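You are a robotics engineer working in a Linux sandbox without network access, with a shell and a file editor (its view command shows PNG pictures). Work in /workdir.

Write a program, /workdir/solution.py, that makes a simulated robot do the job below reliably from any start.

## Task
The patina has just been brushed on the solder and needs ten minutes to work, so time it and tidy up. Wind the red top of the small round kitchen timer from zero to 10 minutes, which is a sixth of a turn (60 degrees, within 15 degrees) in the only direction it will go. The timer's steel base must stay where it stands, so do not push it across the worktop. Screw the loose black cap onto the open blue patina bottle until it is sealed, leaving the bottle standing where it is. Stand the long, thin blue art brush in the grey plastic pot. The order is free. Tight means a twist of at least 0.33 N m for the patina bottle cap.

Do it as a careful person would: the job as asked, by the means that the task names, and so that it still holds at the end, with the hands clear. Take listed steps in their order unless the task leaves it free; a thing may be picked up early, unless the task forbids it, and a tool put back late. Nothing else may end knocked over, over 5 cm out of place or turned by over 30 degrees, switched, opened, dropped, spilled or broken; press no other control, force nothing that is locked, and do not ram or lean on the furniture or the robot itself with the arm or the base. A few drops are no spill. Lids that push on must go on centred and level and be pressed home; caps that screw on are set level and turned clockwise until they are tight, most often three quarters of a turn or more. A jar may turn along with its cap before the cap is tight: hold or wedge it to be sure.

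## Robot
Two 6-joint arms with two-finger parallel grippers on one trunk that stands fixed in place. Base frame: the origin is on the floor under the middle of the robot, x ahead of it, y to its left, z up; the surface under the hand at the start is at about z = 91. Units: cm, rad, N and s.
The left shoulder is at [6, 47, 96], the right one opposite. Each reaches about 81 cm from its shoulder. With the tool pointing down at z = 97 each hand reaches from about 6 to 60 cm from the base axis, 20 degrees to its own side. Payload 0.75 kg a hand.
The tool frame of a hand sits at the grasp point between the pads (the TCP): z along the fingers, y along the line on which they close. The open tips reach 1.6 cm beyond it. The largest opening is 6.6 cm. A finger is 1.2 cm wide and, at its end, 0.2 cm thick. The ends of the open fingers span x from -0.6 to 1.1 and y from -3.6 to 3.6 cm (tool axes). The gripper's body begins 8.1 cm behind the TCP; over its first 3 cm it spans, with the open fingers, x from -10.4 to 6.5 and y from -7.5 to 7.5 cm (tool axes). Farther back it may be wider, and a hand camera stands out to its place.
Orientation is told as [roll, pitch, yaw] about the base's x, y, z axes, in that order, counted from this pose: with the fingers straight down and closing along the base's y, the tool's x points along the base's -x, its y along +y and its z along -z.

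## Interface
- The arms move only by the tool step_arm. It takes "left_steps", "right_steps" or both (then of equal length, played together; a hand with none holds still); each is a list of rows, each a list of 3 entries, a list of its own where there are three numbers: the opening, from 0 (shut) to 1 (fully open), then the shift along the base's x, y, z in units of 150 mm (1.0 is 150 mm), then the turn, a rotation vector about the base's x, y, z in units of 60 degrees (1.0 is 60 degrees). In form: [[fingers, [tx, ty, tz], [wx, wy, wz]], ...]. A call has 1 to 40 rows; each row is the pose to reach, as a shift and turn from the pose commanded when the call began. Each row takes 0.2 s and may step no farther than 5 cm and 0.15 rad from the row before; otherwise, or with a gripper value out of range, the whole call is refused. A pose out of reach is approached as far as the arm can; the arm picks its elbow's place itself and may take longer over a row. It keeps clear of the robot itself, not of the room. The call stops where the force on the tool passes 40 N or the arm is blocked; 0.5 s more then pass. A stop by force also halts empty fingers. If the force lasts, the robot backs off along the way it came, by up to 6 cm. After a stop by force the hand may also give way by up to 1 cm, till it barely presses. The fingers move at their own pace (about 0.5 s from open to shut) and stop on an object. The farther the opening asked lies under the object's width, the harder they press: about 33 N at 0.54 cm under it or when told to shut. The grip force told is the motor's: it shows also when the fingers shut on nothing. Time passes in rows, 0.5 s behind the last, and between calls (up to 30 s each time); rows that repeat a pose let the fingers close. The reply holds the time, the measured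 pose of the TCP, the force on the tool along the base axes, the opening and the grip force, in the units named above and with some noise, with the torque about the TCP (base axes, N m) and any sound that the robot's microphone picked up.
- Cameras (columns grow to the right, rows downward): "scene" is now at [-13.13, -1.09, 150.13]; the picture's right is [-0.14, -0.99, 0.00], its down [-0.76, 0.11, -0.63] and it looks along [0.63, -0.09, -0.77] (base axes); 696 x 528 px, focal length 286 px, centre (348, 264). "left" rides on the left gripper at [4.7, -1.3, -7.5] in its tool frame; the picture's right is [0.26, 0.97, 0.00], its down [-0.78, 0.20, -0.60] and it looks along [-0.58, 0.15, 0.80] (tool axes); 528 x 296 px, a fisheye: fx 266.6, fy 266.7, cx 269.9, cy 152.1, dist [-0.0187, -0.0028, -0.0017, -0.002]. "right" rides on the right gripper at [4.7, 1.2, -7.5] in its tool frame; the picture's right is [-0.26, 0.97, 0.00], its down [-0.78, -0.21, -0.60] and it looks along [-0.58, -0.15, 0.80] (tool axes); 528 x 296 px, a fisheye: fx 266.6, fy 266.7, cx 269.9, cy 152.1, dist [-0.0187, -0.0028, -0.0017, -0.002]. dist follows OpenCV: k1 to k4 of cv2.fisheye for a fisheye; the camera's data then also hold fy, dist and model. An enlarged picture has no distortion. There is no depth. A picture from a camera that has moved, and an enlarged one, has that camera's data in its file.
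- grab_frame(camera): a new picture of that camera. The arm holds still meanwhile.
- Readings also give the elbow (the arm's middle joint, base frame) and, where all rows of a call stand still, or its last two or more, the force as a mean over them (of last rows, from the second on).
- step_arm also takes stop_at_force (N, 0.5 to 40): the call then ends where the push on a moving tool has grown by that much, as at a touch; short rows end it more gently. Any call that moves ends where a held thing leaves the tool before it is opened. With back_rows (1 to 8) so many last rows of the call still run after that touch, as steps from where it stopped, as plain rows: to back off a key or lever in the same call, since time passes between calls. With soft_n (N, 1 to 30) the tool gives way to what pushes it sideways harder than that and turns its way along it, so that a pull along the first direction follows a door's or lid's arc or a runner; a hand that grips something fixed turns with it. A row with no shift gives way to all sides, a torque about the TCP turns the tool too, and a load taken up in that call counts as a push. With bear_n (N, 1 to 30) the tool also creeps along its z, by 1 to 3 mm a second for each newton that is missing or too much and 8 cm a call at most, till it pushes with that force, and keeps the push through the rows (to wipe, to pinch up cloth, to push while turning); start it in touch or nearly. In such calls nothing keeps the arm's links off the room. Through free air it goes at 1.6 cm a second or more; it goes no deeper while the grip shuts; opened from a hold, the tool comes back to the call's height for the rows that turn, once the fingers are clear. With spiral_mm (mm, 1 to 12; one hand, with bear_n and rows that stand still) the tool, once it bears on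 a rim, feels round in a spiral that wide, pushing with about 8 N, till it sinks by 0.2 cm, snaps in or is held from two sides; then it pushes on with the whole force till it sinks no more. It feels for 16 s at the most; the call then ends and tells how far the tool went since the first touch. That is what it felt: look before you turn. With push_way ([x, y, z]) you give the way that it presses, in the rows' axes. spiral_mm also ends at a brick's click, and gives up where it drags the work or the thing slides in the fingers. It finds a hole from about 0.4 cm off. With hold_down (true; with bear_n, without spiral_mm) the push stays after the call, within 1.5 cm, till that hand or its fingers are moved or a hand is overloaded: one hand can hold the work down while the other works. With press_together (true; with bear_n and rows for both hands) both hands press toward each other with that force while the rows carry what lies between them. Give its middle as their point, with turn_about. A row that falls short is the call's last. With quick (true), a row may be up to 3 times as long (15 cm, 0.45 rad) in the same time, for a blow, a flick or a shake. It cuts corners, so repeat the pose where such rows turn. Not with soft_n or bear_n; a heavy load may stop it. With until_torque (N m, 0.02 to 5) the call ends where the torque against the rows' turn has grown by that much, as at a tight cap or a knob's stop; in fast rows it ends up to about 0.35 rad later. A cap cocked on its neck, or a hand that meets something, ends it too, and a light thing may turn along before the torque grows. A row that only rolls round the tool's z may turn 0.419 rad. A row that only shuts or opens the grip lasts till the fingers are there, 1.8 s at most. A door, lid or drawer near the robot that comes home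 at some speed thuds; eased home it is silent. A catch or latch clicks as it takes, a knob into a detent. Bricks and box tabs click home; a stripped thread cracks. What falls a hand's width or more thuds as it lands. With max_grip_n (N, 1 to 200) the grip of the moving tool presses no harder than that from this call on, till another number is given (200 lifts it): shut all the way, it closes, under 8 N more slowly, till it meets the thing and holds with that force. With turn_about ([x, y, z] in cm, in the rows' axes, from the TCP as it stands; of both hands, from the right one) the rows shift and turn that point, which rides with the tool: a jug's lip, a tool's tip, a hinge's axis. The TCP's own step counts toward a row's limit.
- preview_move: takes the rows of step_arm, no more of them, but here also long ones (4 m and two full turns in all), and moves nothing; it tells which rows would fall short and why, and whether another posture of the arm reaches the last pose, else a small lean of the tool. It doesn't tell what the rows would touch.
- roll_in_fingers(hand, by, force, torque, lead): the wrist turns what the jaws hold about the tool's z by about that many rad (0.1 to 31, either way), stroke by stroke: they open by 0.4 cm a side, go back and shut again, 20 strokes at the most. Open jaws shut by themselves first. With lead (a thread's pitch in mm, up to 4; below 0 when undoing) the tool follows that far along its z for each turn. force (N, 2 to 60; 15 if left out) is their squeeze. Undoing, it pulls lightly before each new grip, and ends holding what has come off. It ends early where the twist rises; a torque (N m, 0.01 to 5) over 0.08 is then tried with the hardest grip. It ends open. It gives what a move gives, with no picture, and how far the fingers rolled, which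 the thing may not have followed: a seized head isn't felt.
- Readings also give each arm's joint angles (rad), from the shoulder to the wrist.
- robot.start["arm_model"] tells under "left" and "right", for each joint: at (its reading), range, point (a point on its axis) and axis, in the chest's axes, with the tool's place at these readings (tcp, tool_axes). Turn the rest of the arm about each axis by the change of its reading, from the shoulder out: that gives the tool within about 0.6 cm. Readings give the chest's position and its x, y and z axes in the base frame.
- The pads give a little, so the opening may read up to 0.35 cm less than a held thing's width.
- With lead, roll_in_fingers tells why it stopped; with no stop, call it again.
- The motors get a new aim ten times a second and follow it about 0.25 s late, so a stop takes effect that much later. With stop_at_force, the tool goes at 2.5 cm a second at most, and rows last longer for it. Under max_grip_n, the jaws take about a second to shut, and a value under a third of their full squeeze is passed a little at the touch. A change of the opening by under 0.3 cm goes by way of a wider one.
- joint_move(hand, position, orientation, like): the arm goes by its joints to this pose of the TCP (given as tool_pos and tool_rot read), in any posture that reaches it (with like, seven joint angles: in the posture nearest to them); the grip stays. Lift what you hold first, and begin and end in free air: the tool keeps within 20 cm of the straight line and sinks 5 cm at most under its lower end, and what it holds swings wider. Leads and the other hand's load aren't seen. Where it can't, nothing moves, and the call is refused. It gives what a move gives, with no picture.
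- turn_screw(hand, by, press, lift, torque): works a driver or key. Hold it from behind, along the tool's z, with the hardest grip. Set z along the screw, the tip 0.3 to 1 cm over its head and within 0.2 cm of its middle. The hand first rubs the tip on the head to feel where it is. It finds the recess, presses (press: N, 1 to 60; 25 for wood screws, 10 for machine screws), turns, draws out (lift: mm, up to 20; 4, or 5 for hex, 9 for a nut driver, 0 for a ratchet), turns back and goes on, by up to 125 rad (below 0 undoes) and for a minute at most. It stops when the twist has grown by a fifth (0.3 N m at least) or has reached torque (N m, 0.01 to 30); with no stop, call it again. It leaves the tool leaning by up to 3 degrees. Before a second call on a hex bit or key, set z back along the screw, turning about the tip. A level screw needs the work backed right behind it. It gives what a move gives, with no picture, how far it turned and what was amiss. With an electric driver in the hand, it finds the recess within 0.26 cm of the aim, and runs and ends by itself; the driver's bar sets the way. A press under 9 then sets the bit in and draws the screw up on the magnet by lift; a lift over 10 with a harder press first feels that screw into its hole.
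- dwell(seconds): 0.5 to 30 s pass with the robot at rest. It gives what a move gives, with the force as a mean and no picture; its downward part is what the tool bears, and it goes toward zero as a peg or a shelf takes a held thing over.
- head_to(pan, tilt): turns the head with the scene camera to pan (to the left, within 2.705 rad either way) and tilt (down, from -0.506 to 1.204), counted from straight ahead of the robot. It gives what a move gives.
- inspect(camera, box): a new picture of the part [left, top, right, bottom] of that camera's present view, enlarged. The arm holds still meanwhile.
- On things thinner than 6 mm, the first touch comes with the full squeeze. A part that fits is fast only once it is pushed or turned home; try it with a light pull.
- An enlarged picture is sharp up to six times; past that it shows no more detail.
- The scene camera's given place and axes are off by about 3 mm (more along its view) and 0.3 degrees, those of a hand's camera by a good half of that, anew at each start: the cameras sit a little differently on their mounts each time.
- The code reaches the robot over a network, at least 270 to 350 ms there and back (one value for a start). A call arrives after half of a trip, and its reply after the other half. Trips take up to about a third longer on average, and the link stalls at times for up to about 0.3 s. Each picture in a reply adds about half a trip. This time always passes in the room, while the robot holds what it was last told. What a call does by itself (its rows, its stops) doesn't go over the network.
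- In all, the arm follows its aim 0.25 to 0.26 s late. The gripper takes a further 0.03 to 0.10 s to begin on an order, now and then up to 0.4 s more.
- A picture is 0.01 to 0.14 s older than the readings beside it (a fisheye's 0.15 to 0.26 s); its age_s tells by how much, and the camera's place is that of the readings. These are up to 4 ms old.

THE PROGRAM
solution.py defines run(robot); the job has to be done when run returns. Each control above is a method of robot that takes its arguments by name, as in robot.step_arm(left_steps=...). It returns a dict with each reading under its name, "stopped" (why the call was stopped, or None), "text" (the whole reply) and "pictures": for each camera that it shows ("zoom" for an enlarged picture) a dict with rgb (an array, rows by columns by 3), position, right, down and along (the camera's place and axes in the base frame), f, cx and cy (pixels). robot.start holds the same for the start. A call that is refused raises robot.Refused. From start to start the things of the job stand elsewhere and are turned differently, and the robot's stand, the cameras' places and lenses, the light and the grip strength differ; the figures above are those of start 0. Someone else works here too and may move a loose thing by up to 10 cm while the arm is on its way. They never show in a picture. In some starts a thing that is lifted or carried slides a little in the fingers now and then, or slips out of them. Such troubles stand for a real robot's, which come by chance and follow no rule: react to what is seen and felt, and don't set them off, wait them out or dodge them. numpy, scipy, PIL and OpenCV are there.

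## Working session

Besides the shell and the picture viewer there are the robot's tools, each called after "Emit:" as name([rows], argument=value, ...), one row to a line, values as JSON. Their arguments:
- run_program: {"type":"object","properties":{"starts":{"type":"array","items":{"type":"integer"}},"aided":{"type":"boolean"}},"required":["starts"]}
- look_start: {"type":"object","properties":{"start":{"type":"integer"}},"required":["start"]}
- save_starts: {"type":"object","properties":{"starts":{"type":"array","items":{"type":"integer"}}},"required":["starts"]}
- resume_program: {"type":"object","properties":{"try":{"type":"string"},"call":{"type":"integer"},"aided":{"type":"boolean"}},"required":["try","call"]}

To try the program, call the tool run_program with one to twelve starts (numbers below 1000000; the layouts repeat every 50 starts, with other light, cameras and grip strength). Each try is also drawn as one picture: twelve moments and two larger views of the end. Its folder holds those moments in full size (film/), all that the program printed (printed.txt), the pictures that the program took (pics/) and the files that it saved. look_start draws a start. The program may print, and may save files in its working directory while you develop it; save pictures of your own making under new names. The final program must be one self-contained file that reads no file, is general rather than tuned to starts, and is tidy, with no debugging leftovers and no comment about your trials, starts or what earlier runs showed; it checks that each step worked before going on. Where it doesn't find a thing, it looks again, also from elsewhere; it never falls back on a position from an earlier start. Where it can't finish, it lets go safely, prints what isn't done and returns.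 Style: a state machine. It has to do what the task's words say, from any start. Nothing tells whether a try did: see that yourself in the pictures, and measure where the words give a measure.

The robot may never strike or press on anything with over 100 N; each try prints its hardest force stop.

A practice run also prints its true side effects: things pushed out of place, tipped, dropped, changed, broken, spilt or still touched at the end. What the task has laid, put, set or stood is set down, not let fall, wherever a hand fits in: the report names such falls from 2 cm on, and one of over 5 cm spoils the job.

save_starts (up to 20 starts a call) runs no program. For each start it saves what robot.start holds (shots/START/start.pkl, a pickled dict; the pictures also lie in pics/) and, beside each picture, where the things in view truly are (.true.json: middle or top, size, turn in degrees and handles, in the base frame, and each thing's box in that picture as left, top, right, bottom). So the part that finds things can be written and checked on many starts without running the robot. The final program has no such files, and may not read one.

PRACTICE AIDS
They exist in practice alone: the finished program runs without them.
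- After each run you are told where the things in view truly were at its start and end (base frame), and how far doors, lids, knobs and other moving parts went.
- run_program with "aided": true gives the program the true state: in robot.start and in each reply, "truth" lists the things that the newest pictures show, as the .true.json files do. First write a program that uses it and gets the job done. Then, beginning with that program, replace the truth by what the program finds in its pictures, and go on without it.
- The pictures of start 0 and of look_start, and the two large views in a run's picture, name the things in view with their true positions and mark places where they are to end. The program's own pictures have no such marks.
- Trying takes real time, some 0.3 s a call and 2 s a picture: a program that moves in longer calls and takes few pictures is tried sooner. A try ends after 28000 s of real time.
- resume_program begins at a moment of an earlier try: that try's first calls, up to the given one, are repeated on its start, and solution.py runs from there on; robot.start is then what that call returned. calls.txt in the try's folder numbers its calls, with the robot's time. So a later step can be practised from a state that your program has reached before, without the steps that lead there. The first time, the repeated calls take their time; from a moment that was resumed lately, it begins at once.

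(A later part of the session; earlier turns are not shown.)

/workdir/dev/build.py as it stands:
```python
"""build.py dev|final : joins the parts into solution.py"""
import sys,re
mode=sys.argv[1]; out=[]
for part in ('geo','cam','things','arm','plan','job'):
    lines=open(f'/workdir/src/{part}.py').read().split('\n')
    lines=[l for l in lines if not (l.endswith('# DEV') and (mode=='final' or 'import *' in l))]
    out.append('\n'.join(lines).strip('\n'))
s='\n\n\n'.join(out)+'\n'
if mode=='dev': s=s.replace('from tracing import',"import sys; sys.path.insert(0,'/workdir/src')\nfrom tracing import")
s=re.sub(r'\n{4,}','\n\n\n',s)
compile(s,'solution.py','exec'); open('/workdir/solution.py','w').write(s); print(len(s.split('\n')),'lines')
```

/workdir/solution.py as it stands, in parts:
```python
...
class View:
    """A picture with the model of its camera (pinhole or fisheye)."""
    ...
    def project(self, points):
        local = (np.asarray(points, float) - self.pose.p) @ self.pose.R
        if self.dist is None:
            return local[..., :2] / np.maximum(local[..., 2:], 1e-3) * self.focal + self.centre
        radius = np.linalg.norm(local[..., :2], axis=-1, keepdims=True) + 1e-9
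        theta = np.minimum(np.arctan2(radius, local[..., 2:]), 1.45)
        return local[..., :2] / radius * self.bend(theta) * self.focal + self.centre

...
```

Emit:
run_program(starts=[303,304,307,308,309,310,311,313,316,317,320,322])

```text
start 303: the program ran to its end; ended at 317 s after 213 calls; force stops 0; side effects: none; picture: runs/035_start303/film.png
truly, at the start (base frame, cm): timer dial middle [48.8, -4.5, 95.8], turned to 0.0 degrees (shut 0.0, open 355.0); patina bottle middle [31.5, -25.5, 98.4], turned 130.0 degrees; patina brush middle [68.0, 38.5, 91.5], turned -2.0 degrees; brush pot top [44.5, 37.9, 91.4], turned -54.0 degrees; kitchen timer middle [48.8, -4.5, 92.7], turned -68.0 degrees; patina bottle cap middle [42.0, -25.0, 91.8], turned -90.0 degrees; brush pot middle [44.5, 37.9, 96.0], turned -54.0 degrees; heart suncatcher middle [59.3, 17.0, 91.2], turned -82.0 degrees; supply unit drawer middle [51.4, 13.0, 78.8], slid to 0.0 (shut 0.0, open 47.5)
truly, at the end (base frame, cm): timer dial middle [48.8, -4.7, 95.8], turned to 63.6 degrees (shut 0.0, open 355.0); patina bottle middle [31.5, -25.8, 98.4], turned 126.0 degrees; patina brush middle [47.4, 37.1, 101.3], turned -16.0 degrees; brush pot top [44.5, 37.9, 91.4], turned -54.0 degrees; kitchen timer middle [48.8, -4.7, 92.7], turned -66.0 degrees; patina bottle cap middle [31.5, -25.8, 105.4], turned 1.0 degrees; brush pot middle [44.5, 37.9, 96.0], turned -54.0 degrees; grinder switch middle [55.9, 74.4, 95.7], turned to -7.0 degrees (shut -7.0, open 7.0)
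truly, parts that move: timer dial turns from 0 (shut) to 355 (open) degrees: 0 at the start, 0 to 66.5 on the way, 63.6 at the end; supply unit drawer slides from 0 (shut) to 475 (open) mm: 0 at the start, 0 to 0 on the way, 0 at the end; grinder switch turns from -7 (shut) to 7 (open) degrees: -7 at the start, -7 to -7 on the way, -7 at the end; towel unit drawer slides from 0 (shut) to 475 (open) mm: 0 at the start, 0 to 0 on the way, 0 at the end; spray trigger turns from 0 (shut) to 20 (open) degrees: -0 at the start, -0 to -0 on the way, -0 at the end; light box power button slides from 0 (shut) to 2 (open) mm: -0 at the start, -0 to -0 on the way, -0 at the end; top tool unit drawer slides from 0 (shut) to 475 (open) mm: 0 at the start, 0 to 0 on the way, 0 at the end
The cap is tight at 0.63 N m

start 304: the program ran to its end; ended at 408 s after 268 calls; force stops 0; side effects: none; picture: runs/035_start304/film.png
truly, at the start (base frame, cm): timer dial middle [28.9, 12.6, 95.8], turned to 0.0 degrees (shut 0.0, open 355.0); patina bottle middle [44.6, -23.1, 98.4], turned 127.0 degrees; patina brush middle [62.9, 40.1, 91.5], turned 177.0 degrees; brush pot top [38.4, 29.0, 91.4], turned 83.0 degrees; kitchen timer middle [28.9, 12.6, 92.7], turned 158.0 degrees; brush pot middle [38.4, 29.0, 96.0], turned 83.0 degrees; patina bottle cap middle [37.0, -25.0, 91.8], turned -90.0 degrees; heart suncatcher middle [54.3, 17.0, 91.2], turned -82.0 degrees; leaf suncatcher middle [56.9, 28.5, 91.2], turned -96.0 degrees; supply unit drawer middle [46.4, 13.0, 78.8], slid to 0.0 (shut 0.0, open 47.5); bluebird suncatcher middle [66.3, -58.2, 92.3], turned -88.0 degrees
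truly, at the end (base frame, cm): timer dial middle [29.0, 12.7, 95.8], turned to 61.6 degrees (shut 0.0, open 355.0); patina bottle middle [44.4, -23.2, 98.4], turned 114.0 degrees; patina brush middle [40.4, 26.8, 101.3], turned -55.0 degrees; brush pot top [38.4, 29.0, 91.4], turned 83.0 degrees; kitchen timer middle [29.0, 12.7, 92.7], turned 158.0 degrees; brush pot middle [38.4, 29.0, 96.0], turned 83.0 degrees; grinder switch middle [50.9, 74.4, 95.7], turned to -7.0 degrees (shut -7.0, open 7.0); patina bottle cap middle [44.4, -23.2, 105.4], turned -135.0 degrees
truly, parts that move: timer dial turns from 0 (shut) to 355 (open) degrees: 0 at the start, 0 to 63.9 on the way, 61.6 at the end; supply unit drawer slides from 0 (shut) to 475 (open) mm: 0 at the start, 0 to 0 on the way, 0 at the end; grinder switch turns from -7 (shut) to 7 (open) degrees: -7 at the start, -7 to -7 on the way, -7 at the end; towel unit drawer slides from 0 (shut) to 475 (open) mm: 0 at the start, 0 to 0 on the way, 0 at the end; spray trigger turns from 0 (shut) to 20 (open) degrees: -0 at the start, -0 to -0 on the way, -0 at the end; light box power button slides from 0 (shut) to 2 (open) mm: -0 at the start, -0 to -0 on the way, -0 at the end; top tool unit drawer slides from 0 (shut) to 475 (open) mm: 0 at the start, 0 to 0 on the way, 0 at the end
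The cap is tight at 0.62 N m

start 307: the program ran to its end; ended at 310 s after 215 calls; force stops 0; side effects: none; picture: runs/035_start307/film.png
truly, at the start (base frame, cm): timer dial middle [41.6, 6.4, 95.8], turned to 0.0 degrees (shut 0.0, open 355.0); patina bottle middle [30.3, -19.4, 98.4], turned -127.0 degrees; patina brush middle [63.0, 43.5, 91.5], turned -2.0 degrees; brush pot top [31.6, 41.5, 91.4], turned 165.0 degrees; kitchen timer middle [41.6, 6.4, 92.7], turned 72.0 degrees; patina bottle cap middle [37.0, -20.0, 91.8], turned -90.0 degrees; brush pot middle [31.6, 41.5, 96.0], turned 165.0 degrees; heart suncatcher middle [54.3, 22.0, 91.2], turned -82.0 degrees; leaf suncatcher middle [56.9, 33.4, 91.2], turned -96.0 degrees; supply unit drawer middle [46.4, 18.0, 78.8], slid to 0.0 (shut 0.0, open 47.5); towel unit drawer middle [46.4, -22.0, 78.8], slid to 0.0 (shut 0.0, open 47.5)
truly, at the end (base frame, cm): timer dial middle [41.6, 6.4, 95.8], turned to 57.1 degrees (shut 0.0, open 355.0); patina bottle middle [30.1, -19.7, 98.4], turned -135.0 degrees; patina brush middle [33.7, 43.6, 101.4], turned 52.0 degrees; brush pot top [31.6, 41.5, 91.4], turned 165.0 degrees; kitchen timer middle [41.6, 6.4, 92.7], turned 67.0 degrees; brush pot middle [31.6, 41.5, 96.0], turned 165.0 degrees; patina bottle cap middle [30.1, -19.7, 105.4], turned -67.0 degrees; grinder switch middle [50.9, 79.4, 95.7], turned to -7.0 degrees (shut -7.0, open 7.0)
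truly, parts that move: timer dial turns from 0 (shut) to 355 (open) degrees: 0 at the start, 0 to 58.8 on the way, 57.1 at the end; supply unit drawer slides from 0 (shut) to 475 (open) mm: 0 at the start, 0 to 0 on the way, 0 at the end; towel unit drawer slides from 0 (shut) to 475 (open) mm: 0 at the start, 0 to 0 on the way, 0 at the end; grinder switch turns from -7 (shut) to 7 (open) degrees: -7 at the start, -7 to -7 on the way, -7 at the end; spray trigger turns from 0 (shut) to 20 (open) degrees: -0 at the start, -0 to -0 on the way, -0 at the end; light box power button slides from 0 (shut) to 2 (open) mm: -0 at the start, -0 to -0 on the way, -0 at the end; top tool unit drawer slides from 0 (shut) to 475 (open) mm: 0 at the start, 0 to 0 on the way, 0 at the end
The cap is tight at 0.70 N m

start 308: the program ran to its end; ended at 346 s after 230 calls; force stops 0; side effects: none; picture: runs/035_start308/film.png
truly, at the start (base frame, cm): timer dial middle [45.9, 1.1, 95.8], turned to 0.0 degrees (shut 0.0, open 355.0); patina bottle middle [30.5, -9.1, 98.4], turned -92.0 degrees; patina brush middle [63.0, 38.5, 91.5], turned -2.0 degrees; brush pot top [41.6, 13.0, 91.4], turned -138.0 degrees; kitchen timer middle [45.9, 1.1, 92.7], turned 152.0 degrees; brush pot middle [41.6, 13.0, 96.0], turned -138.0 degrees; patina bottle cap middle [37.0, -25.0, 91.8], turned -90.0 degrees; heart suncatcher middle [54.3, 17.0, 91.2], turned -82.0 degrees; supply unit drawer middle [46.4, 13.0, 78.8], slid to 0.0 (shut 0.0, open 47.5); leaf suncatcher middle [56.9, 28.4, 91.2], turned -96.0 degrees
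truly, at the end (base frame, cm): timer dial middle [45.6, 1.1, 95.8], turned to 58.5 degrees (shut 0.0, open 355.0); patina bottle middle [30.4, -9.5, 98.4], turned -103.0 degrees; patina brush middle [44.5, 12.7, 101.3], turned 4.0 degrees; brush pot top [41.5, 12.9, 91.4], turned -135.0 degrees; kitchen timer middle [45.6, 1.1, 92.7], turned 152.0 degrees; grinder switch middle [50.9, 74.4, 95.7], turned to -7.0 degrees (shut -7.0, open 7.0)
truly, parts that move: timer dial turns from 0 (shut) to 355 (open) degrees: 0 at the start, 0 to 71.2 on the way, 58.5 at the end; supply unit drawer slides from 0 (shut) to 475 (open) mm: 0 at the start, 0 to 0 on the way, 0 at the end; grinder switch turns from -7 (shut) to 7 (open) degrees: -7 at the start, -7 to -7 on the way, -7 at the end; towel unit drawer slides from 0 (shut) to 475 (open) mm: 0 at the start, 0 to 0 on the way, 0 at the end; top tool unit drawer slides from 0 (shut) to 475 (open) mm: 0 at the start, 0 to 0 on the way, 0 at the end; spray trigger turns from 0 (shut) to 20 (open) degrees: -0 at the start, -0 to -0 on the way, -0 at the end; light box power button slides from 0 (shut) to 2 (open) mm: -0 at the start, -0 to -0 on the way, -0 at the end; diamond bit turns from 0 (shut) to 360 (open) degrees: 0 at the start, 0 to 0 on the way, 0 at the end
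The cap is tight at 0.59 N m
PICK_BRUSH: the brush is not where it was

start 309: the program ran to its end; ended at 339 s after 216 calls; force stops 0; side effects: none; picture: runs/035_start309/film.png
truly, at the start (base frame, cm): timer dial middle [33.0, 7.2, 95.8], turned to 0.0 degrees (shut 0.0, open 355.0); patina bottle middle [32.2, -6.6, 98.4], turned 154.0 degrees; patina brush middle [67.1, 40.1, 91.5], turned -179.0 degrees; brush pot top [39.7, 22.6, 91.4], turned -73.0 degrees; kitchen timer middle [33.0, 7.2, 92.7], turned 99.0 degrees; brush pot middle [39.7, 22.6, 96.0], turned -73.0 degrees; patina bottle cap middle [42.0, -25.0, 91.8], turned -90.0 degrees; heart suncatcher middle [59.3, 17.0, 91.2], turned -82.0 degrees; leaf suncatcher middle [61.9, 28.5, 91.2], turned -96.0 degrees; supply unit drawer middle [51.4, 13.0, 78.8], slid to 0.0 (shut 0.0, open 47.5)
truly, at the end (base frame, cm): timer dial middle [33.1, 7.4, 95.8], turned to 58.9 degrees (shut 0.0, open 355.0); patina bottle middle [31.7, -6.7, 98.4], turned 148.0 degrees; patina brush middle [42.5, 21.5, 101.3], turned -21.0 degrees; brush pot top [39.7, 22.6, 91.4], turned -73.0 degrees; kitchen timer middle [33.1, 7.4, 92.7], turned 98.0 degrees; brush pot middle [39.7, 22.6, 96.0], turned -73.0 degrees; grinder switch middle [55.9, 74.4, 95.7], turned to -7.0 degrees (shut -7.0, open 7.0)
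truly, parts that move: timer dial turns from 0 (shut) to 355 (open) degrees: 0 at the start, 0 to 67.8 on the way, 58.9 at the end; supply unit drawer slides from 0 (shut) to 475 (open) mm: 0 at the start, 0 to 0 on the way, 0 at the end; grinder switch turns from -7 (shut) to 7 (open) degrees: -7 at the start, -7 to -7 on the way, -7 at the end; towel unit drawer slides from 0 (shut) to 475 (open) mm: 0 at the start, 0 to 0 on the way, 0 at the end; spray trigger turns from 0 (shut) to 20 (open) degrees: -0 at the start, -0 to -0 on the way, -0 at the end; light box power button slides from 0 (shut) to 2 (open) mm: -0 at the start, -0 to -0 on the way, -0 at the end; top tool unit drawer slides from 0 (shut) to 475 (open) mm: 0 at the start, 0 to 0 on the way, 0 at the end
The cap is tight at 0.52 N m

start 310: the program ran to its end; ended at 319 s after 217 calls; force stops 0; side effects: none; picture: runs/035_start310/film.png
truly, at the start (base frame, cm): timer dial middle [46.9, -4.8, 95.8], turned to 0.0 degrees (shut 0.0, open 355.0); patina bottle middle [35.5, -14.3, 98.4], turned -66.0 degrees; patina brush middle [63.0, 38.5, 91.5], turned -2.0 degrees; brush pot top [28.4, 32.4, 91.4], turned -71.0 degrees; kitchen timer middle [46.9, -4.8, 92.7], turned -172.0 degrees; patina bottle cap middle [37.0, -25.0, 91.8], turned -90.0 degrees; brush pot middle [28.4, 32.4, 96.0], turned -71.0 degrees; heart suncatcher middle [54.3, 17.0, 91.2], turned -82.0 degrees; supply unit drawer middle [46.4, 13.0, 78.8], slid to 0.0 (shut 0.0, open 47.5); leaf suncatcher middle [56.9, 28.4, 91.2], turned -96.0 degrees; towel unit drawer middle [46.4, -27.0, 78.8], slid to 0.0 (shut 0.0, open 47.5)
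truly, at the end (base frame, cm): timer dial middle [46.8, -4.9, 95.8], turned to 60.8 degrees (shut 0.0, open 355.0); patina bottle middle [35.6, -14.7, 98.4], turned -74.0 degrees; patina brush middle [31.3, 32.9, 101.3], turned 7.0 degrees; brush pot top [28.4, 32.4, 91.4], turned -71.0 degrees; kitchen timer middle [46.8, -4.9, 92.7], turned -173.0 degrees; brush pot middle [28.4, 32.4, 96.0], turned -71.0 degrees; grinder switch middle [50.9, 74.4, 95.7], turned to -7.0 degrees (shut -7.0, open 7.0); patina bottle cap middle [35.6, -14.7, 105.4], turned 86.0 degrees
truly, parts that move: timer dial turns from 0 (shut) to 355 (open) degrees: 0 at the start, 0 to 62.4 on the way, 60.8 at the end; supply unit drawer slides from 0 (shut) to 475 (open) mm: 0 at the start, 0 to 0 on the way, 0 at the end; towel unit drawer slides from 0 (shut) to 475 (open) mm: 0 at the start, 0 to 0 on the way, 0 at the end; grinder switch turns from -7 (shut) to 7 (open) degrees: -7 at the start, -7 to -7 on the way, -7 at the end; spray trigger turns from 0 (shut) to 20 (open) degrees: -0 at the start, -0 to -0 on the way, -0 at the end; top tool unit drawer slides from 0 (shut) to 475 (open) mm: 0 at the start, 0 to 0 on the way, 0 at the end; light box power button slides from 0 (shut) to 2 (open) mm: -0 at the start, -0 to -0 on the way, -0 at the end
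The cap is tight at 0.68 N m

start 311: the program ran to its end; ended at 312 s after 220 calls; force stops 0; side effects: none; picture: runs/035_start311/film.png
truly, at the start (base frame, cm): timer dial middle [42.8, 7.2, 95.8], turned to 0.0 degrees (shut 0.0, open 355.0); patina bottle middle [41.0, -16.6, 98.4], turned -24.0 degrees; patina brush middle [68.0, 38.5, 91.5], turned -2.0 degrees; brush pot top [37.5, 33.0, 91.4], turned 162.0 degrees; kitchen timer middle [42.8, 7.2, 92.7], turned 105.0 degrees; brush pot middle [37.5, 33.0, 96.0], turned 162.0 degrees; patina bottle cap middle [42.0, -25.0, 91.8], turned -90.0 degrees; heart suncatcher middle [59.3, 17.0, 91.2], turned -82.0 degrees
truly, at the end (base frame, cm): timer dial middle [42.8, 7.4, 95.8], turned to 57.0 degrees (shut 0.0, open 355.0); patina bottle middle [40.6, -16.6, 98.4], turned -37.0 degrees; patina brush middle [40.4, 32.1, 101.3], turned -12.0 degrees; brush pot top [37.5, 33.0, 91.4], turned 161.0 degrees; kitchen timer middle [42.8, 7.4, 92.7], turned 101.0 degrees; brush pot middle [37.5, 33.0, 96.0], turned 161.0 degrees; grinder switch middle [55.9, 74.4, 95.7], turned to -7.0 degrees (shut -7.0, open 7.0); patina bottle cap middle [40.6, -16.6, 105.4], turned -6.0 degrees
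truly, parts that move: timer dial turns from 0 (shut) to 355 (open) degrees: 0 at the start, 0 to 58.5 on the way, 57 at the end; grinder switch turns from -7 (shut) to 7 (open) degrees: -7 at the start, -7 to -7 on the way, -7 at the end; towel unit drawer slides from 0 (shut) to 475 (open) mm: 0 at the start, 0 to 0 on the way, 0 at the end; supply unit drawer slides from 0 (shut) to 475 (open) mm: 0 at the start, 0 to 0 on the way, 0 at the end; spray trigger turns from 0 (shut) to 20 (open) degrees: -0 at the start, -0 to -0 on the way, -0 at the end; top tool unit drawer slides from 0 (shut) to 475 (open) mm: 0 at the start, 0 to 0 on the way, 0 at the end; light box power button slides from 0 (shut) to 2 (open) mm: -0 at the start, -0 to -0 on the way, -0 at the end
The cap is tight at 0.61 N m

start 313: the program ran to its end; ended at 773 s after 670 calls; force stops 0; side effects: brush pot tipped; brush pot was pushed out of place; picture: runs/035_start313/film.png
truly, at the start (base frame, cm): timer dial middle [28.2, 1.4, 95.8], turned to 0.0 degrees (shut 0.0, open 355.0); patina bottle middle [44.2, -6.2, 98.4], turned -170.0 degrees; patina brush middle [63.0, 38.5, 91.5], turned -2.0 degrees; brush pot top [43.5, 12.7, 91.4], turned -9.0 degrees; kitchen timer middle [28.2, 1.4, 92.7], turned -20.0 degrees; brush pot middle [43.5, 12.7, 96.0], turned -9.0 degrees; patina bottle cap middle [37.0, -25.0, 91.8], turned -90.0 degrees; heart suncatcher middle [54.3, 17.0, 91.2], turned -82.0 degrees; leaf suncatcher middle [56.9, 28.5, 91.2], turned -96.0 degrees; supply unit drawer middle [46.4, 13.0, 78.8], slid to 0.0 (shut 0.0, open 47.5)
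truly, at the end (base frame, cm): timer dial middle [28.1, 1.5, 95.8], turned to 67.5 degrees (shut 0.0, open 355.0); patina bottle middle [43.7, -6.7, 98.4], turned 180.0 degrees; patina brush middle [35.6, 10.6, 91.5], turned -73.0 degrees; brush pot top [39.6, 11.9, 93.9], turned -52.0 degrees; kitchen timer middle [28.1, 1.5, 92.7], turned -19.0 degrees; grinder switch middle [50.9, 74.4, 95.7], turned to -7.0 degrees (shut -7.0, open 7.0)
truly, parts that move: timer dial turns from 0 (shut) to 355 (open) degrees: 0 at the start, 0 to 69.3 on the way, 67.5 at the end; supply unit drawer slides from 0 (shut) to 475 (open) mm: 0 at the start, 0 to 0 on the way, 0 at the end; grinder switch turns from -7 (shut) to 7 (open) degrees: -7 at the start, -7 to -7 on the way, -7 at the end; towel unit drawer slides from 0 (shut) to 475 (open) mm: 0 at the start, 0 to 0 on the way, 0 at the end; spray trigger turns from 0 (shut) to 20 (open) degrees: -0 at the start, -0 to -0 on the way, -0 at the end; light box power button slides from 0 (shut) to 2 (open) mm: -0 at the start, -0 to -0 on the way, -0 at the end; top tool unit drawer slides from 0 (shut) to 475 (open) mm: 0 at the start, 0 to 0 on the way, 0 at the end
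The cap is tight at 0.58 N m
PICK_BRUSH: the pot was not found
PICK_BRUSH: the pot was not found
PICK_BRUSH: the pot was not found
PICK_BRUSH: the pot was not found
PICK_BRUSH: the pot was not found
PICK_BRUSH: the pot was not found
Not done: standing the brush in the pot

start 316: the program ran to its end; ended at 325 s after 230 calls; force stops 0; side effects: none; picture: runs/035_start316/film.png
truly, at the start (base frame, cm): timer dial middle [44.3, 4.5, 95.8], turned to 0.0 degrees (shut 0.0, open 355.0); patina bottle middle [30.2, -14.7, 98.4], turned 162.0 degrees; patina brush middle [64.0, 44.6, 91.5], turned 4.0 degrees; brush pot top [38.1, 40.9, 91.4], turned -148.0 degrees; kitchen timer middle [44.3, 4.5, 92.7], turned -59.0 degrees; patina bottle cap middle [42.0, -20.0, 91.8], turned -90.0 degrees; brush pot middle [38.1, 40.9, 96.0], turned -148.0 degrees; heart suncatcher middle [59.3, 22.0, 91.2], turned -82.0 degrees; leaf suncatcher middle [61.9, 33.5, 91.2], turned -96.0 degrees; supply unit drawer middle [51.4, 18.0, 78.8], slid to 0.0 (shut 0.0, open 47.5)
truly, at the end (base frame, cm): timer dial middle [44.3, 4.7, 95.8], turned to 62.7 degrees (shut 0.0, open 355.0); patina bottle middle [30.0, -14.6, 98.4], turned 164.0 degrees; patina brush middle [40.8, 42.3, 101.3], turned 22.0 degrees; brush pot top [38.1, 40.9, 91.4], turned -148.0 degrees; kitchen timer middle [44.3, 4.7, 92.7], turned -58.0 degrees; brush pot middle [38.1, 40.9, 96.0], turned -148.0 degrees; patina bottle cap middle [30.0, -14.6, 105.4], turned 26.0 degrees
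truly, parts that move: timer dial turns from 0 (shut) to 355 (open) degrees: 0 at the start, 0 to 64.2 on the way, 62.7 at the end; supply unit drawer slides from 0 (shut) to 475 (open) mm: 0 at the start, 0 to 0 on the way, 0 at the end; towel unit drawer slides from 0 (shut) to 475 (open) mm: 0 at the start, 0 to 0 on the way, 0 at the end; grinder switch turns from -7 (shut) to 7 (open) degrees: -7 at the start, -7 to -7 on the way, -7 at the end; top tool unit drawer slides from 0 (shut) to 475 (open) mm: 0 at the start, 0 to 0 on the way, 0 at the end; spray trigger turns from 0 (shut) to 20 (open) degrees: -0 at the start, -0 to -0 on the way, -0 at the end; light box power button slides from 0 (shut) to 2 (open) mm: -0 at the start, -0 to -0 on the way, -0 at the end
The cap is tight at 0.62 N m

start 317: the program ran to its end; ended at 331 s after 229 calls; force stops 0; side effects: none; picture: runs/035_start317/film.png
truly, at the start (base frame, cm): timer dial middle [26.8, -4.8, 95.8], turned to 0.0 degrees (shut 0.0, open 355.0); patina bottle middle [30.3, -22.2, 98.4], turned -133.0 degrees; patina brush middle [65.2, 40.5, 91.5], turned -180.0 degrees; brush pot top [34.4, 33.8, 91.4], turned 162.0 degrees; kitchen timer middle [26.8, -4.8, 92.7], turned -71.0 degrees; patina bottle cap middle [37.0, -25.0, 91.8], turned -90.0 degrees; brush pot middle [34.4, 33.8, 96.0], turned 162.0 degrees; heart suncatcher middle [54.3, 17.0, 91.2], turned -82.0 degrees; leaf suncatcher middle [56.9, 28.5, 91.2], turned -96.0 degrees; supply unit drawer middle [46.4, 13.0, 78.8], slid to 0.0 (shut 0.0, open 47.5)
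truly, at the end (base frame, cm): timer dial middle [26.8, -4.7, 95.8], turned to 61.6 degrees (shut 0.0, open 355.0); patina bottle middle [30.0, -22.0, 98.4], turned -142.0 degrees; patina brush middle [36.7, 31.9, 101.3], turned -38.0 degrees; brush pot top [34.4, 33.8, 91.4], turned 162.0 degrees; kitchen timer middle [26.8, -4.7, 92.7], turned -71.0 degrees; brush pot middle [34.4, 33.8, 96.0], turned 162.0 degrees; patina bottle cap middle [30.0, -22.0, 105.4], turned 110.0 degrees; grinder switch middle [50.9, 74.4, 95.7], turned to -7.0 degrees (shut -7.0, open 7.0)
truly, parts that move: timer dial turns from 0 (shut) to 355 (open) degrees: 0 at the start, 0 to 63.4 on the way, 61.6 at the end; supply unit drawer slides from 0 (shut) to 475 (open) mm: 0 at the start, 0 to 0 on the way, 0 at the end; grinder switch turns from -7 (shut) to 7 (open) degrees: -7 at the start, -7 to -7 on the way, -7 at the end; towel unit drawer slides from 0 (shut) to 475 (open) mm: 0 at the start, 0 to 0 on the way, 0 at the end; spray trigger turns from 0 (shut) to 20 (open) degrees: -0 at the start, -0 to -0 on the way, -0 at the end; light box power button slides from 0 (shut) to 2 (open) mm: -0 at the start, -0 to -0 on the way, -0 at the end; top tool unit drawer slides from 0 (shut) to 475 (open) mm: 0 at the start, 0 to 0 on the way, 0 at the end
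The cap is tight at 0.62 N m

start 320: the program ran to its end; ended at 480 s after 356 calls; force stops 0; side effects: none; picture: runs/035_start320/film.png
truly, at the start (base frame, cm): timer dial middle [47.5, -4.9, 95.8], turned to 0.0 degrees (shut 0.0, open 355.0); patina bottle middle [41.8, -26.4, 98.4], turned -53.0 degrees; patina brush middle [63.0, 28.5, 91.5], turned -2.0 degrees; brush pot top [27.1, 7.7, 91.4], turned 16.0 degrees; kitchen timer middle [47.5, -4.9, 92.7], turned -61.0 degrees; patina bottle cap middle [37.0, -35.0, 91.8], turned -90.0 degrees; brush pot middle [27.1, 7.7, 96.0], turned 16.0 degrees; grinder switch middle [50.9, 64.4, 95.7], turned to -7.0 degrees (shut -7.0, open 7.0); blue glass with a burr middle [58.6, 71.5, 100.1], turned -80.0 degrees; light box middle [64.5, 44.0, 92.1], turned 0.0 degrees; top tool unit drawer middle [46.2, 53.0, 78.5], slid to 0.0 (shut 0.0, open 47.5)
truly, at the end (base frame, cm): timer dial middle [47.4, -5.0, 95.8], turned to 65.7 degrees (shut 0.0, open 355.0); patina bottle middle [41.3, -26.6, 98.4], turned -62.0 degrees; patina brush middle [72.5, 30.2, 91.5], turned 0.0 degrees; kitchen timer middle [47.4, -5.0, 92.7], turned -63.0 degrees; patina bottle cap middle [41.3, -26.6, 105.4], turned 27.0 degrees; grinder switch middle [50.9, 64.4, 95.7], turned to -7.0 degrees (shut -7.0, open 7.0); blue glass with a burr middle [58.6, 71.5, 100.1], turned -80.0 degrees
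truly, parts that move: timer dial turns from 0 (shut) to 355 (open) degrees: 0 at the start, 0 to 67.2 on the way, 65.7 at the end; grinder switch turns from -7 (shut) to 7 (open) degrees: -7 at the start, -7 to -7 on the way, -7 at the end; top tool unit drawer slides from 0 (shut) to 475 (open) mm: 0 at the start, 0 to 0 on the way, 0 at the end; towel unit drawer slides from 0 (shut) to 475 (open) mm: 0 at the start, 0 to 0 on the way, 0 at the end; supply unit drawer slides from 0 (shut) to 475 (open) mm: 0 at the start, 0 to 0 on the way, 0 at the end; spray trigger turns from 0 (shut) to 20 (open) degrees: -0 at the start, -0 to -0 on the way, -0 at the end; light box power button slides from 0 (shut) to 2 (open) mm: -0 at the start, -0 to -0 on the way, -0 at the end; diamond bit turns from 0 (shut) to 360 (open) degrees: 0 at the start, 0 to 0 on the way, 0 at the end
The cap is tight at 0.70 N m
PICK_BRUSH: the brush is not where it was
FETCH_BRUSH: the fingers did not get round the thing
FETCH_BRUSH: the fingers did not get round the thing
FETCH_BRUSH: the fingers did not get round the thing
PICK_BRUSH: no way was found to pick up the brush
PICK_BRUSH: no way was found to pick up the brush
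PICK_BRUSH: no way was found to pick up the brush
PICK_BRUSH: no way was found to pick up the brush
Not done: standing the brush in the pot

start 322: the program ran to its end; ended at 360 s after 237 calls; force stops 0; side effects: none; picture: runs/035_start322/film.png
truly, at the start (base frame, cm): timer dial middle [37.9, 3.5, 95.8], turned to 0.0 degrees (shut 0.0, open 355.0); patina bottle middle [36.5, -3.8, 98.4], turned -177.0 degrees; patina brush middle [63.0, 38.5, 91.5], turned -2.0 degrees; brush pot top [36.9, 36.4, 91.4], turned 90.0 degrees; kitchen timer middle [37.9, 3.5, 92.7], turned -177.0 degrees; brush pot middle [36.9, 36.4, 96.0], turned 90.0 degrees; patina bottle cap middle [37.0, -25.0, 91.8], turned -90.0 degrees; heart suncatcher middle [54.3, 17.0, 91.2], turned -82.0 degrees; leaf suncatcher middle [56.9, 28.5, 91.2], turned -96.0 degrees; supply unit drawer middle [46.4, 13.0, 78.8], slid to 0.0 (shut 0.0, open 47.5); bluebird suncatcher middle [66.3, -58.2, 92.3], turned -88.0 degrees
truly, at the end (base frame, cm): timer dial middle [37.8, 3.6, 95.8], turned to 60.4 degrees (shut 0.0, open 355.0); patina bottle middle [36.0, -4.0, 98.4], turned 173.0 degrees; patina brush middle [36.9, 33.4, 101.3], turned -89.0 degrees; brush pot top [36.9, 36.4, 91.4], turned 90.0 degrees; kitchen timer middle [37.8, 3.6, 92.7], turned -178.0 degrees; brush pot middle [36.9, 36.4, 96.0], turned 90.0 degrees; grinder switch middle [50.9, 74.4, 95.7], turned to -7.0 degrees (shut -7.0, open 7.0)
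truly, parts that move: timer dial turns from 0 (shut) to 355 (open) degrees: 0 at the start, 0 to 62.2 on the way, 60.4 at the end; supply unit drawer slides from 0 (shut) to 475 (open) mm: 0 at the start, 0 to 0 on the way, 0 at the end; grinder switch turns from -7 (shut) to 7 (open) degrees: -7 at the start, -7 to -7 on the way, -7 at the end; towel unit drawer slides from 0 (shut) to 475 (open) mm: 0 at the start, 0 to 0 on the way, 0 at the end; spray trigger turns from 0 (shut) to 20 (open) degrees: -0 at the start, -0 to -0 on the way, -0 at the end; top tool unit drawer slides from 0 (shut) to 475 (open) mm: 0 at the start, 0 to 0 on the way, 0 at the end; light box power button slides from 0 (shut) to 2 (open) mm: -0 at the start, -0 to -0 on the way, -0 at the end
The cap is tight at 0.63 N m
```

```bash
cd /workdir && sed -n 178,222p runs/035_start313/calls.txt | awk '{printf "%s:%s:%s ",$1,$2,$4}'; echo; ls runs/035_start313/pics | grep "^\(18\|19\|20\|21\).*png" | tr '\n' ' '; echo; ls runs/035_start313/film; ls runs/035_start320/pics | grep "left.png" | tr '\n' ' '
```

```text
178:278.2:step_arm 179:278.6:grab_frame 180:281.2:step_arm 181:283.1:step_arm 182:284.9:step_arm 183:285.2:grab_frame 184:288.3:step_arm 185:290.1:step_arm 186:291.5:step_arm 187:293.8:step_arm 188:297.4:step_arm 189:299.2:joint_move 190:301.0:joint_move 191:301.4:grab_frame 192:301.9:grab_frame 193:304.3:step_arm 194:304.6:grab_frame 195:305.1:inspect 196:306.0:inspect 197:308.0:step_arm 198:312.6:step_arm 199:313.8:step_arm 200:315.4:step_arm 201:317.4:step_arm 202:319.3:step_arm 203:321.2:joint_move 204:323.1:joint_move 205:323.4:grab_frame 206:323.9:inspect 207:324.4:inspect 208:324.9:inspect 209:325.4:inspect 210:325.9:inspect 211:327.1:inspect 212:327.6:inspect 213:328.1:inspect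 214:328.7:inspect 215:329.2:inspect 216:331.2:step_arm 217:333.0:joint_move 218:334.7:joint_move 219:335.1:grab_frame 220:335.9:grab_frame 221:338.4:step_arm 222:338.8:grab_frame 
194_scene.png 195_zoom.png 196_zoom.png 197_zoom.png 198_zoom.png 199_zoom.png 200_zoom.png 201_zoom.png 202_zoom.png 203_zoom.png 206_left.png 207_scene.png 209_left.png 213_left.png 
00_0s.png
01_38s.png
02_76s.png
03_127s.png
04_172s.png
05_265s.png
06_336s.png
07_446s.png
08_499s.png
09_608s.png
10_700s.png
11_773s.png
000_left.png 105_left.png 107_left.png 110_left.png 114_left.png 213_left.png 216_left.png 231_left.png 234_left.png 237_left.png 259_left.png 262_left.png 265_left.png 288_left.png 291_left.png 295_left.png 
```

View /workdir/runs/035_start313/film.png

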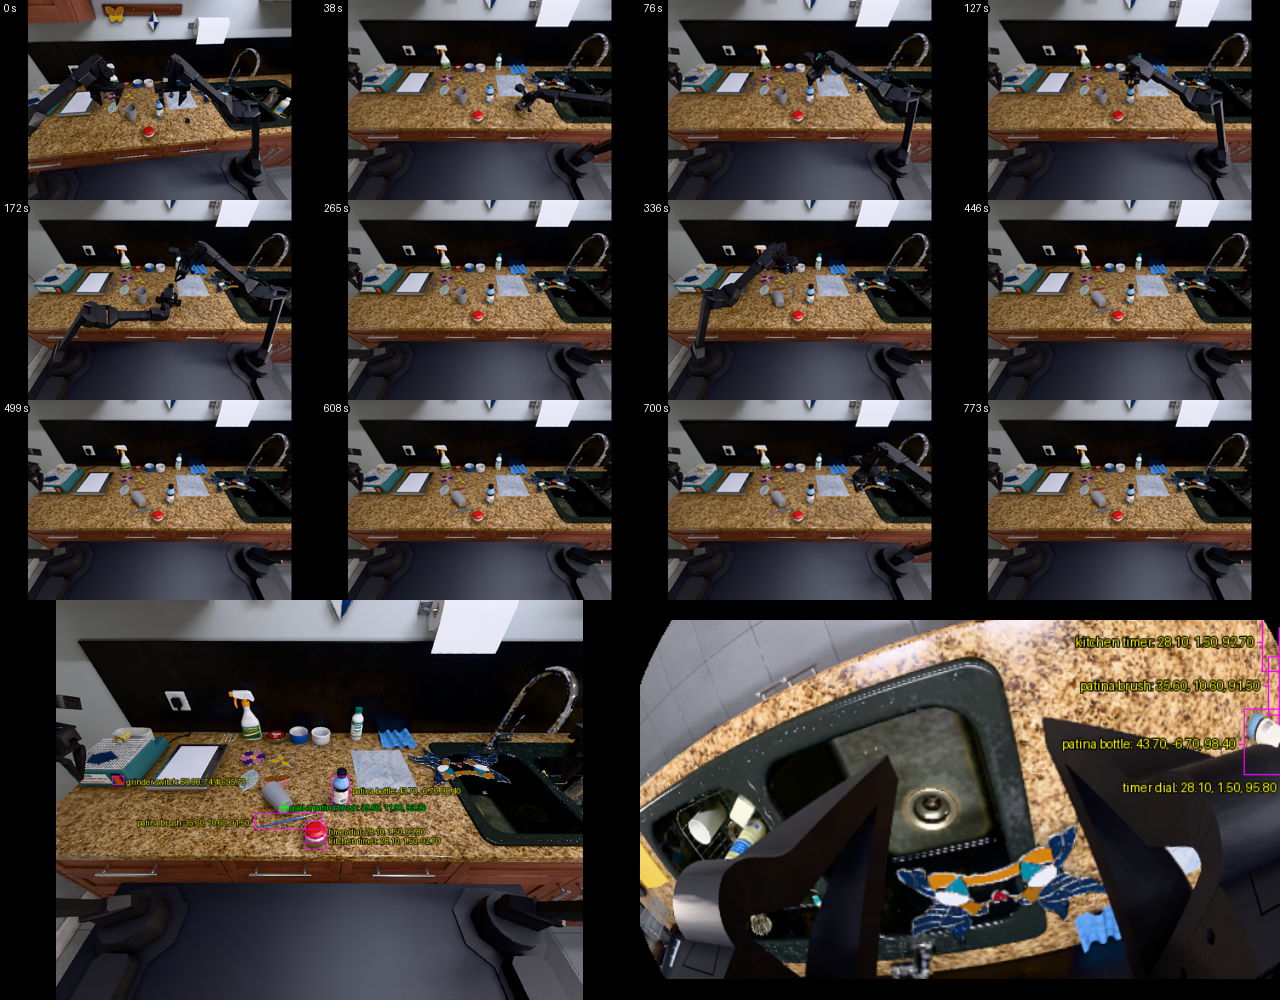

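```bash
cd /workdir && P=runs/035_start313/pics; ls $P | grep "^\(16\|17\|18\).*png" | tr '\n' ' '; ls $P | wc -l; ls $P | grep png | awk -F_ '{printf "%s ",$1}' | cut -c1-500; python3 dev/build.py dev
```

```text
806
000 000 000 007 008 009 010 011 012 013 014 015 017 018 023 024 026 030 038 039 043 044 046 047 048 051 052 053 062 063 066 067 068 069 078 085 087 111 114 116 120 121 122 123 124 126 127 134 136 137 138 140 142 194 195 196 197 198 199 200 201 202 203 206 207 209 213 222 223 225 226 227 237 238 239 240 241 242 243 244 245 246 247 251 252 254 258 272 273 274 276 277 278 288 289 290 291 292 293 294 295 296 297 298 300 301 302 303 305 306 307 308 310 311 312 313 315 316 318 319 323 324 325 326 329 
1850 lines
```

Emit:
run_program(starts=[313,320], aided=true)

```text
start 313: the program ran to its end; ended at 391 s after 254 calls; force stops 0; side effects: none; picture: runs/036_start313/film.png
truly, at the start (base frame, cm): timer dial middle [28.2, 1.4, 95.8], turned to 0.0 degrees (shut 0.0, open 355.0); patina bottle middle [44.2, -6.2, 98.4], turned -170.0 degrees; patina brush middle [63.0, 38.5, 91.5], turned -2.0 degrees; brush pot top [43.5, 12.7, 91.4], turned -9.0 degrees; kitchen timer middle [28.2, 1.4, 92.7], turned -20.0 degrees; brush pot middle [43.5, 12.7, 96.0], turned -9.0 degrees; patina bottle cap middle [37.0, -25.0, 91.8], turned -90.0 degrees; heart suncatcher middle [54.3, 17.0, 91.2], turned -82.0 degrees; leaf suncatcher middle [56.9, 28.5, 91.2], turned -96.0 degrees; supply unit drawer middle [46.4, 13.0, 78.8], slid to 0.0 (shut 0.0, open 47.5)
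truly, at the end (base frame, cm): timer dial middle [28.3, 1.4, 95.8], turned to 60.6 degrees (shut 0.0, open 355.0); patina bottle middle [44.0, -6.3, 98.4], turned -177.0 degrees; patina brush middle [45.7, 14.7, 101.3], turned 42.0 degrees; brush pot top [43.5, 12.7, 91.4], turned -9.0 degrees; kitchen timer middle [28.3, 1.4, 92.7], turned -21.0 degrees; grinder switch middle [50.9, 74.4, 95.7], turned to -7.0 degrees (shut -7.0, open 7.0)
truly, parts that move: timer dial turns from 0 (shut) to 355 (open) degrees: 0 at the start, 0 to 62.4 on the way, 60.6 at the end; supply unit drawer slides from 0 (shut) to 475 (open) mm: 0 at the start, 0 to 0 on the way, 0 at the end; grinder switch turns from -7 (shut) to 7 (open) degrees: -7 at the start, -7 to -7 on the way, -7 at the end; towel unit drawer slides from 0 (shut) to 475 (open) mm: 0 at the start, 0 to 0 on the way, 0 at the end; spray trigger turns from 0 (shut) to 20 (open) degrees: -0 at the start, -0 to -0 on the way, -0 at the end; top tool unit drawer slides from 0 (shut) to 475 (open) mm: 0 at the start, 0 to 0 on the way, 0 at the end; light box power button slides from 0 (shut) to 2 (open) mm: -0 at the start, -0 to -0 on the way, -0 at the end
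The cap is tight at 0.56 N m

start 320: the program ran to its end; ended at 372 s after 262 calls; force stops 0; side effects: none; picture: runs/036_start320/film.png
truly, at the start (base frame, cm): timer dial middle [47.5, -4.9, 95.8], turned to 0.0 degrees (shut 0.0, open 355.0); patina bottle middle [41.8, -26.4, 98.4], turned -53.0 degrees; patina brush middle [63.0, 28.5, 91.5], turned -2.0 degrees; brush pot top [27.1, 7.7, 91.4], turned 16.0 degrees; kitchen timer middle [47.5, -4.9, 92.7], turned -61.0 degrees; patina bottle cap middle [37.0, -35.0, 91.8], turned -90.0 degrees; brush pot middle [27.1, 7.7, 96.0], turned 16.0 degrees; grinder switch middle [50.9, 64.4, 95.7], turned to -7.0 degrees (shut -7.0, open 7.0); blue glass with a burr middle [58.6, 71.5, 100.1], turned -80.0 degrees; light box middle [64.5, 44.0, 92.1], turned 0.0 degrees; top tool unit drawer middle [46.2, 53.0, 78.5], slid to 0.0 (shut 0.0, open 47.5)
truly, at the end (base frame, cm): timer dial middle [47.4, -4.9, 95.8], turned to 62.5 degrees (shut 0.0, open 355.0); patina bottle middle [41.3, -26.6, 98.4], turned -61.0 degrees; patina brush middle [28.7, 5.2, 101.3], turned -53.0 degrees; kitchen timer middle [47.4, -4.9, 92.7], turned -61.0 degrees; patina bottle cap middle [41.3, -26.6, 105.4], turned 23.0 degrees; grinder switch middle [50.9, 64.4, 95.7], turned to -7.0 degrees (shut -7.0, open 7.0); blue glass with a burr middle [58.6, 71.5, 100.1], turned -80.0 degrees
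truly, parts that move: timer dial turns from 0 (shut) to 355 (open) degrees: 0 at the start, 0 to 64.1 on the way, 62.5 at the end; grinder switch turns from -7 (shut) to 7 (open) degrees: -7 at the start, -7 to -7 on the way, -7 at the end; top tool unit drawer slides from 0 (shut) to 475 (open) mm: 0 at the start, 0 to 0 on the way, 0 at the end; towel unit drawer slides from 0 (shut) to 475 (open) mm: 0 at the start, 0 to 0 on the way, 0 at the end; supply unit drawer slides from 0 (shut) to 475 (open) mm: 0 at the start, 0 to 0 on the way, 0 at the end; spray trigger turns from 0 (shut) to 20 (open) degrees: -0 at the start, -0 to -0 on the way, -0 at the end; light box power button slides from 0 (shut) to 2 (open) mm: -0 at the start, -0 to -0 on the way, -0 at the end; diamond bit turns from 0 (shut) to 360 (open) degrees: 0 at the start, 0 to 0 on the way, 0 at the end
The cap is tight at 0.55 N m
```

```bash
cd /workdir && sed -n '/STATE PICK_BRUSH/,/STATE SURVEY/p' runs/036_start313/trace.txt | grep -v glide | cut -c1-190 | tail -n 14; cat > dev/probe_tail.py <<'E'

def run(robot):
    import pickle
    r = robot.grab_frame(camera="scene"); v = View(r["pictures"]["scene"])
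    s = robot.dwell(seconds=0.5)
    print({k: s[k] for k in ("left_tool_pos", "left_tool_rot", "left_gripper_width", "left_joint angles")})
    m = np.clip(v.project(np.array(s["left_tool_pos"]) - (0, 0, 8)), (95, 72), v.size - (95, 72))
    z = robot.inspect(camera="scene", box=[int(x) for x in (*(m - (95, 72)), *(m + (95, 72)))])
    robot.grab_frame(camera="left")
    print([(t["name"], t["centre"], t.get("yaw"), t.get("tilt")) for t in r["truth"] + z["truth"] if "centre" in t and t["name"] in ("patina brush", "brush pot")])
E
cat dev/probe_tail.py >> solution.py
```

```text
186 296    brush ([0.61 -0.03 0] -0.02) (7.40)
190 302    look left [-0.04 0.03 0.05] [-0.02 0.02 0.09] (127 108 0.00)
190 302    brush ([-0 0.01 0] 0.00) (6.60)
191 306 closed in [0.08 0.02 0.04]
192 308 touch [0.09 0.03 0.02] [30.1 -3.7 11.2]
193 309 squeeze brush 0.79 31.90
194 311 STATE STAND_BRUSH
194 311 plan stand the brush in the pot left 0.17 [1.07 0.51 1.04 -1.37 1.7 1.66] tilt 1.45 {cost:0.17}
198 318    look left [0 0 0] [0 0 0] (127 108 0.00)
201 322    look left [0 0 0] [0 0 0] (127 108 0.00)
202 322 held brush [13.61 0.22 -1.5] None ((brush [46 14.9 114.2 41 70]))
203 322    sight pot [-0.05 -0.01] 0.62
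206 330 in [0.06 0.01 0.27] ((brush [45 13.9 102.1 42 70]) (pot [43.5 12.7 96 -9 0]))
208 334 STATE SURVEY
```

Emit:
resume_program(try="035_start313", call=198, aided=true)

```text
start 313: the program ran to its end; ended at 316 s after 4 calls; force stops 0; side effects: brush pot tipped; brush pot was pushed out of place; patina brush is still touched; picture: runs/037_start313/film.png
truly, at the start (base frame, cm): timer dial middle [28.2, 1.4, 95.8], turned to 0.0 degrees (shut 0.0, open 355.0); patina bottle middle [44.2, -6.2, 98.4], turned -170.0 degrees; patina brush middle [63.0, 38.5, 91.5], turned -2.0 degrees; brush pot top [43.5, 12.7, 91.4], turned -9.0 degrees; kitchen timer middle [28.2, 1.4, 92.7], turned -20.0 degrees; brush pot middle [43.5, 12.7, 96.0], turned -9.0 degrees; patina bottle cap middle [37.0, -25.0, 91.8], turned -90.0 degrees; heart suncatcher middle [54.3, 17.0, 91.2], turned -82.0 degrees; leaf suncatcher middle [56.9, 28.5, 91.2], turned -96.0 degrees; supply unit drawer middle [46.4, 13.0, 78.8], slid to 0.0 (shut 0.0, open 47.5)
truly, at the end (base frame, cm): timer dial middle [28.2, 1.4, 95.8], turned to 0.0 degrees (shut 0.0, open 355.0); patina bottle middle [43.7, -6.7, 98.4], turned 180.0 degrees; patina brush middle [46.6, 15.1, 101.9], turned -146.0 degrees; kitchen timer middle [28.2, 1.4, 92.7], turned -20.0 degrees; brush pot middle [43.1, 15.4, 94.3], turned -71.0 degrees; heart suncatcher middle [54.3, 17.0, 91.2], turned -82.0 degrees; patina bottle cap middle [43.7, -6.7, 105.4], turned 16.0 degrees; leaf suncatcher middle [56.9, 28.5, 91.2], turned -96.0 degrees; supply unit drawer middle [46.4, 13.0, 78.8], slid to 0.0 (shut 0.0, open 47.5); star suncatcher middle [69.7, 17.3, 91.2], turned -76.0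 degrees; flower suncatcher middle [72.1, 29.8, 91.2], turned -110.0 degrees; patina dish middle [86.5, 10.5, 93.3], turned -90.0 degrees; wax tin lid middle [86.5, 21.5, 93.0], turned -90.0 degrees; wax tin middle [86.5, 21.5, 92.1], turned -90.0 degrees; light box power button middle [75.0, 44.5, 93.2], slid to -0.0 (shut 0.0, open 0.2)
truly, parts that move: timer dial turns from 0 (shut) to 355 (open) degrees: 0 at the start, 0 to 0 on the way, 0 at the end; supply unit drawer slides from 0 (shut) to 475 (open) mm: 0 at the start, 0 to 0 on the way, 0 at the end; grinder switch turns from -7 (shut) to 7 (open) degrees: -7 at the start, -7 to -7 on the way, -7 at the end; towel unit drawer slides from 0 (shut) to 475 (open) mm: 0 at the start, 0 to 0 on the way, 0 at the end; spray trigger turns from 0 (shut) to 20 (open) degrees: -0 at the start, -0 to -0 on the way, -0 at the end; top tool unit drawer slides from 0 (shut) to 475 (open) mm: 0 at the start, 0 to 0 on the way, 0 at the end; light box power button slides from 0 (shut) to 2 (open) mm: -0 at the start, -0 to -0 on the way, -0 at the end
{'left_tool_pos': [44.39, 14.31, 103.39], 'left_tool_rot': [-0.344, -1.33, 1.002], 'left_gripper_width': 0.8, 'left_joint angles': [1.096, 0.59, 0.0, 1.312, -1.299, 1.656, 2.016]}
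[('patina brush', [46.6, 15.1, 101.9], -146.0, 115), ('brush pot', [43.2, 15.4, 94.3], -71.0, 85), ('patina brush', [46.6, 15.1, 101.9], -146.0, 115), ('brush pot', [43.1, 15.4, 94.3], -71.0, 85)]
```

Emit:
resume_program(try="035_start313", call=194, aided=true)

```text
start 313: the program ran to its end; ended at 308 s after 4 calls; force stops 0; side effects: patina brush is still touched; picture: runs/038_start313/film.png
truly, at the start (base frame, cm): timer dial middle [28.2, 1.4, 95.8], turned to 0.0 degrees (shut 0.0, open 355.0); patina bottle middle [44.2, -6.2, 98.4], turned -170.0 degrees; patina brush middle [63.0, 38.5, 91.5], turned -2.0 degrees; brush pot top [43.5, 12.7, 91.4], turned -9.0 degrees; kitchen timer middle [28.2, 1.4, 92.7], turned -20.0 degrees; brush pot middle [43.5, 12.7, 96.0], turned -9.0 degrees; patina bottle cap middle [37.0, -25.0, 91.8], turned -90.0 degrees; heart suncatcher middle [54.3, 17.0, 91.2], turned -82.0 degrees; leaf suncatcher middle [56.9, 28.5, 91.2], turned -96.0 degrees; supply unit drawer middle [46.4, 13.0, 78.8], slid to 0.0 (shut 0.0, open 47.5)
truly, at the end (base frame, cm): timer dial middle [28.2, 1.4, 95.8], turned to 0.0 degrees (shut 0.0, open 355.0); patina bottle middle [43.7, -6.7, 98.4], turned 180.0 degrees; patina brush middle [47.1, 15.5, 114.2], turned 66.0 degrees; brush pot top [43.5, 12.7, 91.4], turned -9.0 degrees; kitchen timer middle [28.2, 1.4, 92.7], turned -20.0 degrees; brush pot middle [43.5, 12.7, 96.0], turned -9.0 degrees; patina bottle cap middle [43.7, -6.7, 105.4], turned 16.0 degrees; heart suncatcher middle [54.3, 17.0, 91.2], turned -82.0 degrees; leaf suncatcher middle [56.9, 28.5, 91.2], turned -96.0 degrees; star suncatcher middle [69.7, 17.3, 91.2], turned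 -76.0 degrees; supply unit drawer middle [46.4, 13.0, 78.8], slid to 0.0 (shut 0.0, open 47.5); flower suncatcher middle [72.1, 29.8, 91.2], turned -110.0 degrees
truly, parts that move: timer dial turns from 0 (shut) to 355 (open) degrees: 0 at the start, 0 to 0 on the way, 0 at the end; supply unit drawer slides from 0 (shut) to 475 (open) mm: 0 at the start, 0 to 0 on the way, 0 at the end; grinder switch turns from -7 (shut) to 7 (open) degrees: -7 at the start, -7 to -7 on the way, -7 at the end; towel unit drawer slides from 0 (shut) to 475 (open) mm: 0 at the start, 0 to 0 on the way, 0 at the end; spray trigger turns from 0 (shut) to 20 (open) degrees: -0 at the start, -0 to -0 on the way, -0 at the end; top tool unit drawer slides from 0 (shut) to 475 (open) mm: 0 at the start, 0 to 0 on the way, 0 at the end
{'left_tool_pos': [46.13, 15.16, 116.11], 'left_tool_rot': [-0.403, -1.346, 1.035], 'left_gripper_width': 0.8, 'left_joint angles': [1.059, 0.499, 0.0, 1.045, -1.365, 1.686, 1.658]}
[('patina brush', [47.1, 15.5, 114.2], 67.0, 87), ('brush pot', [43.5, 12.7, 96.0], -9.0, 0), ('patina brush', [47.1, 15.5, 114.2], 67.0, 87), ('brush pot', [43.5, 12.7, 96.0], -9.0, 0)]
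```

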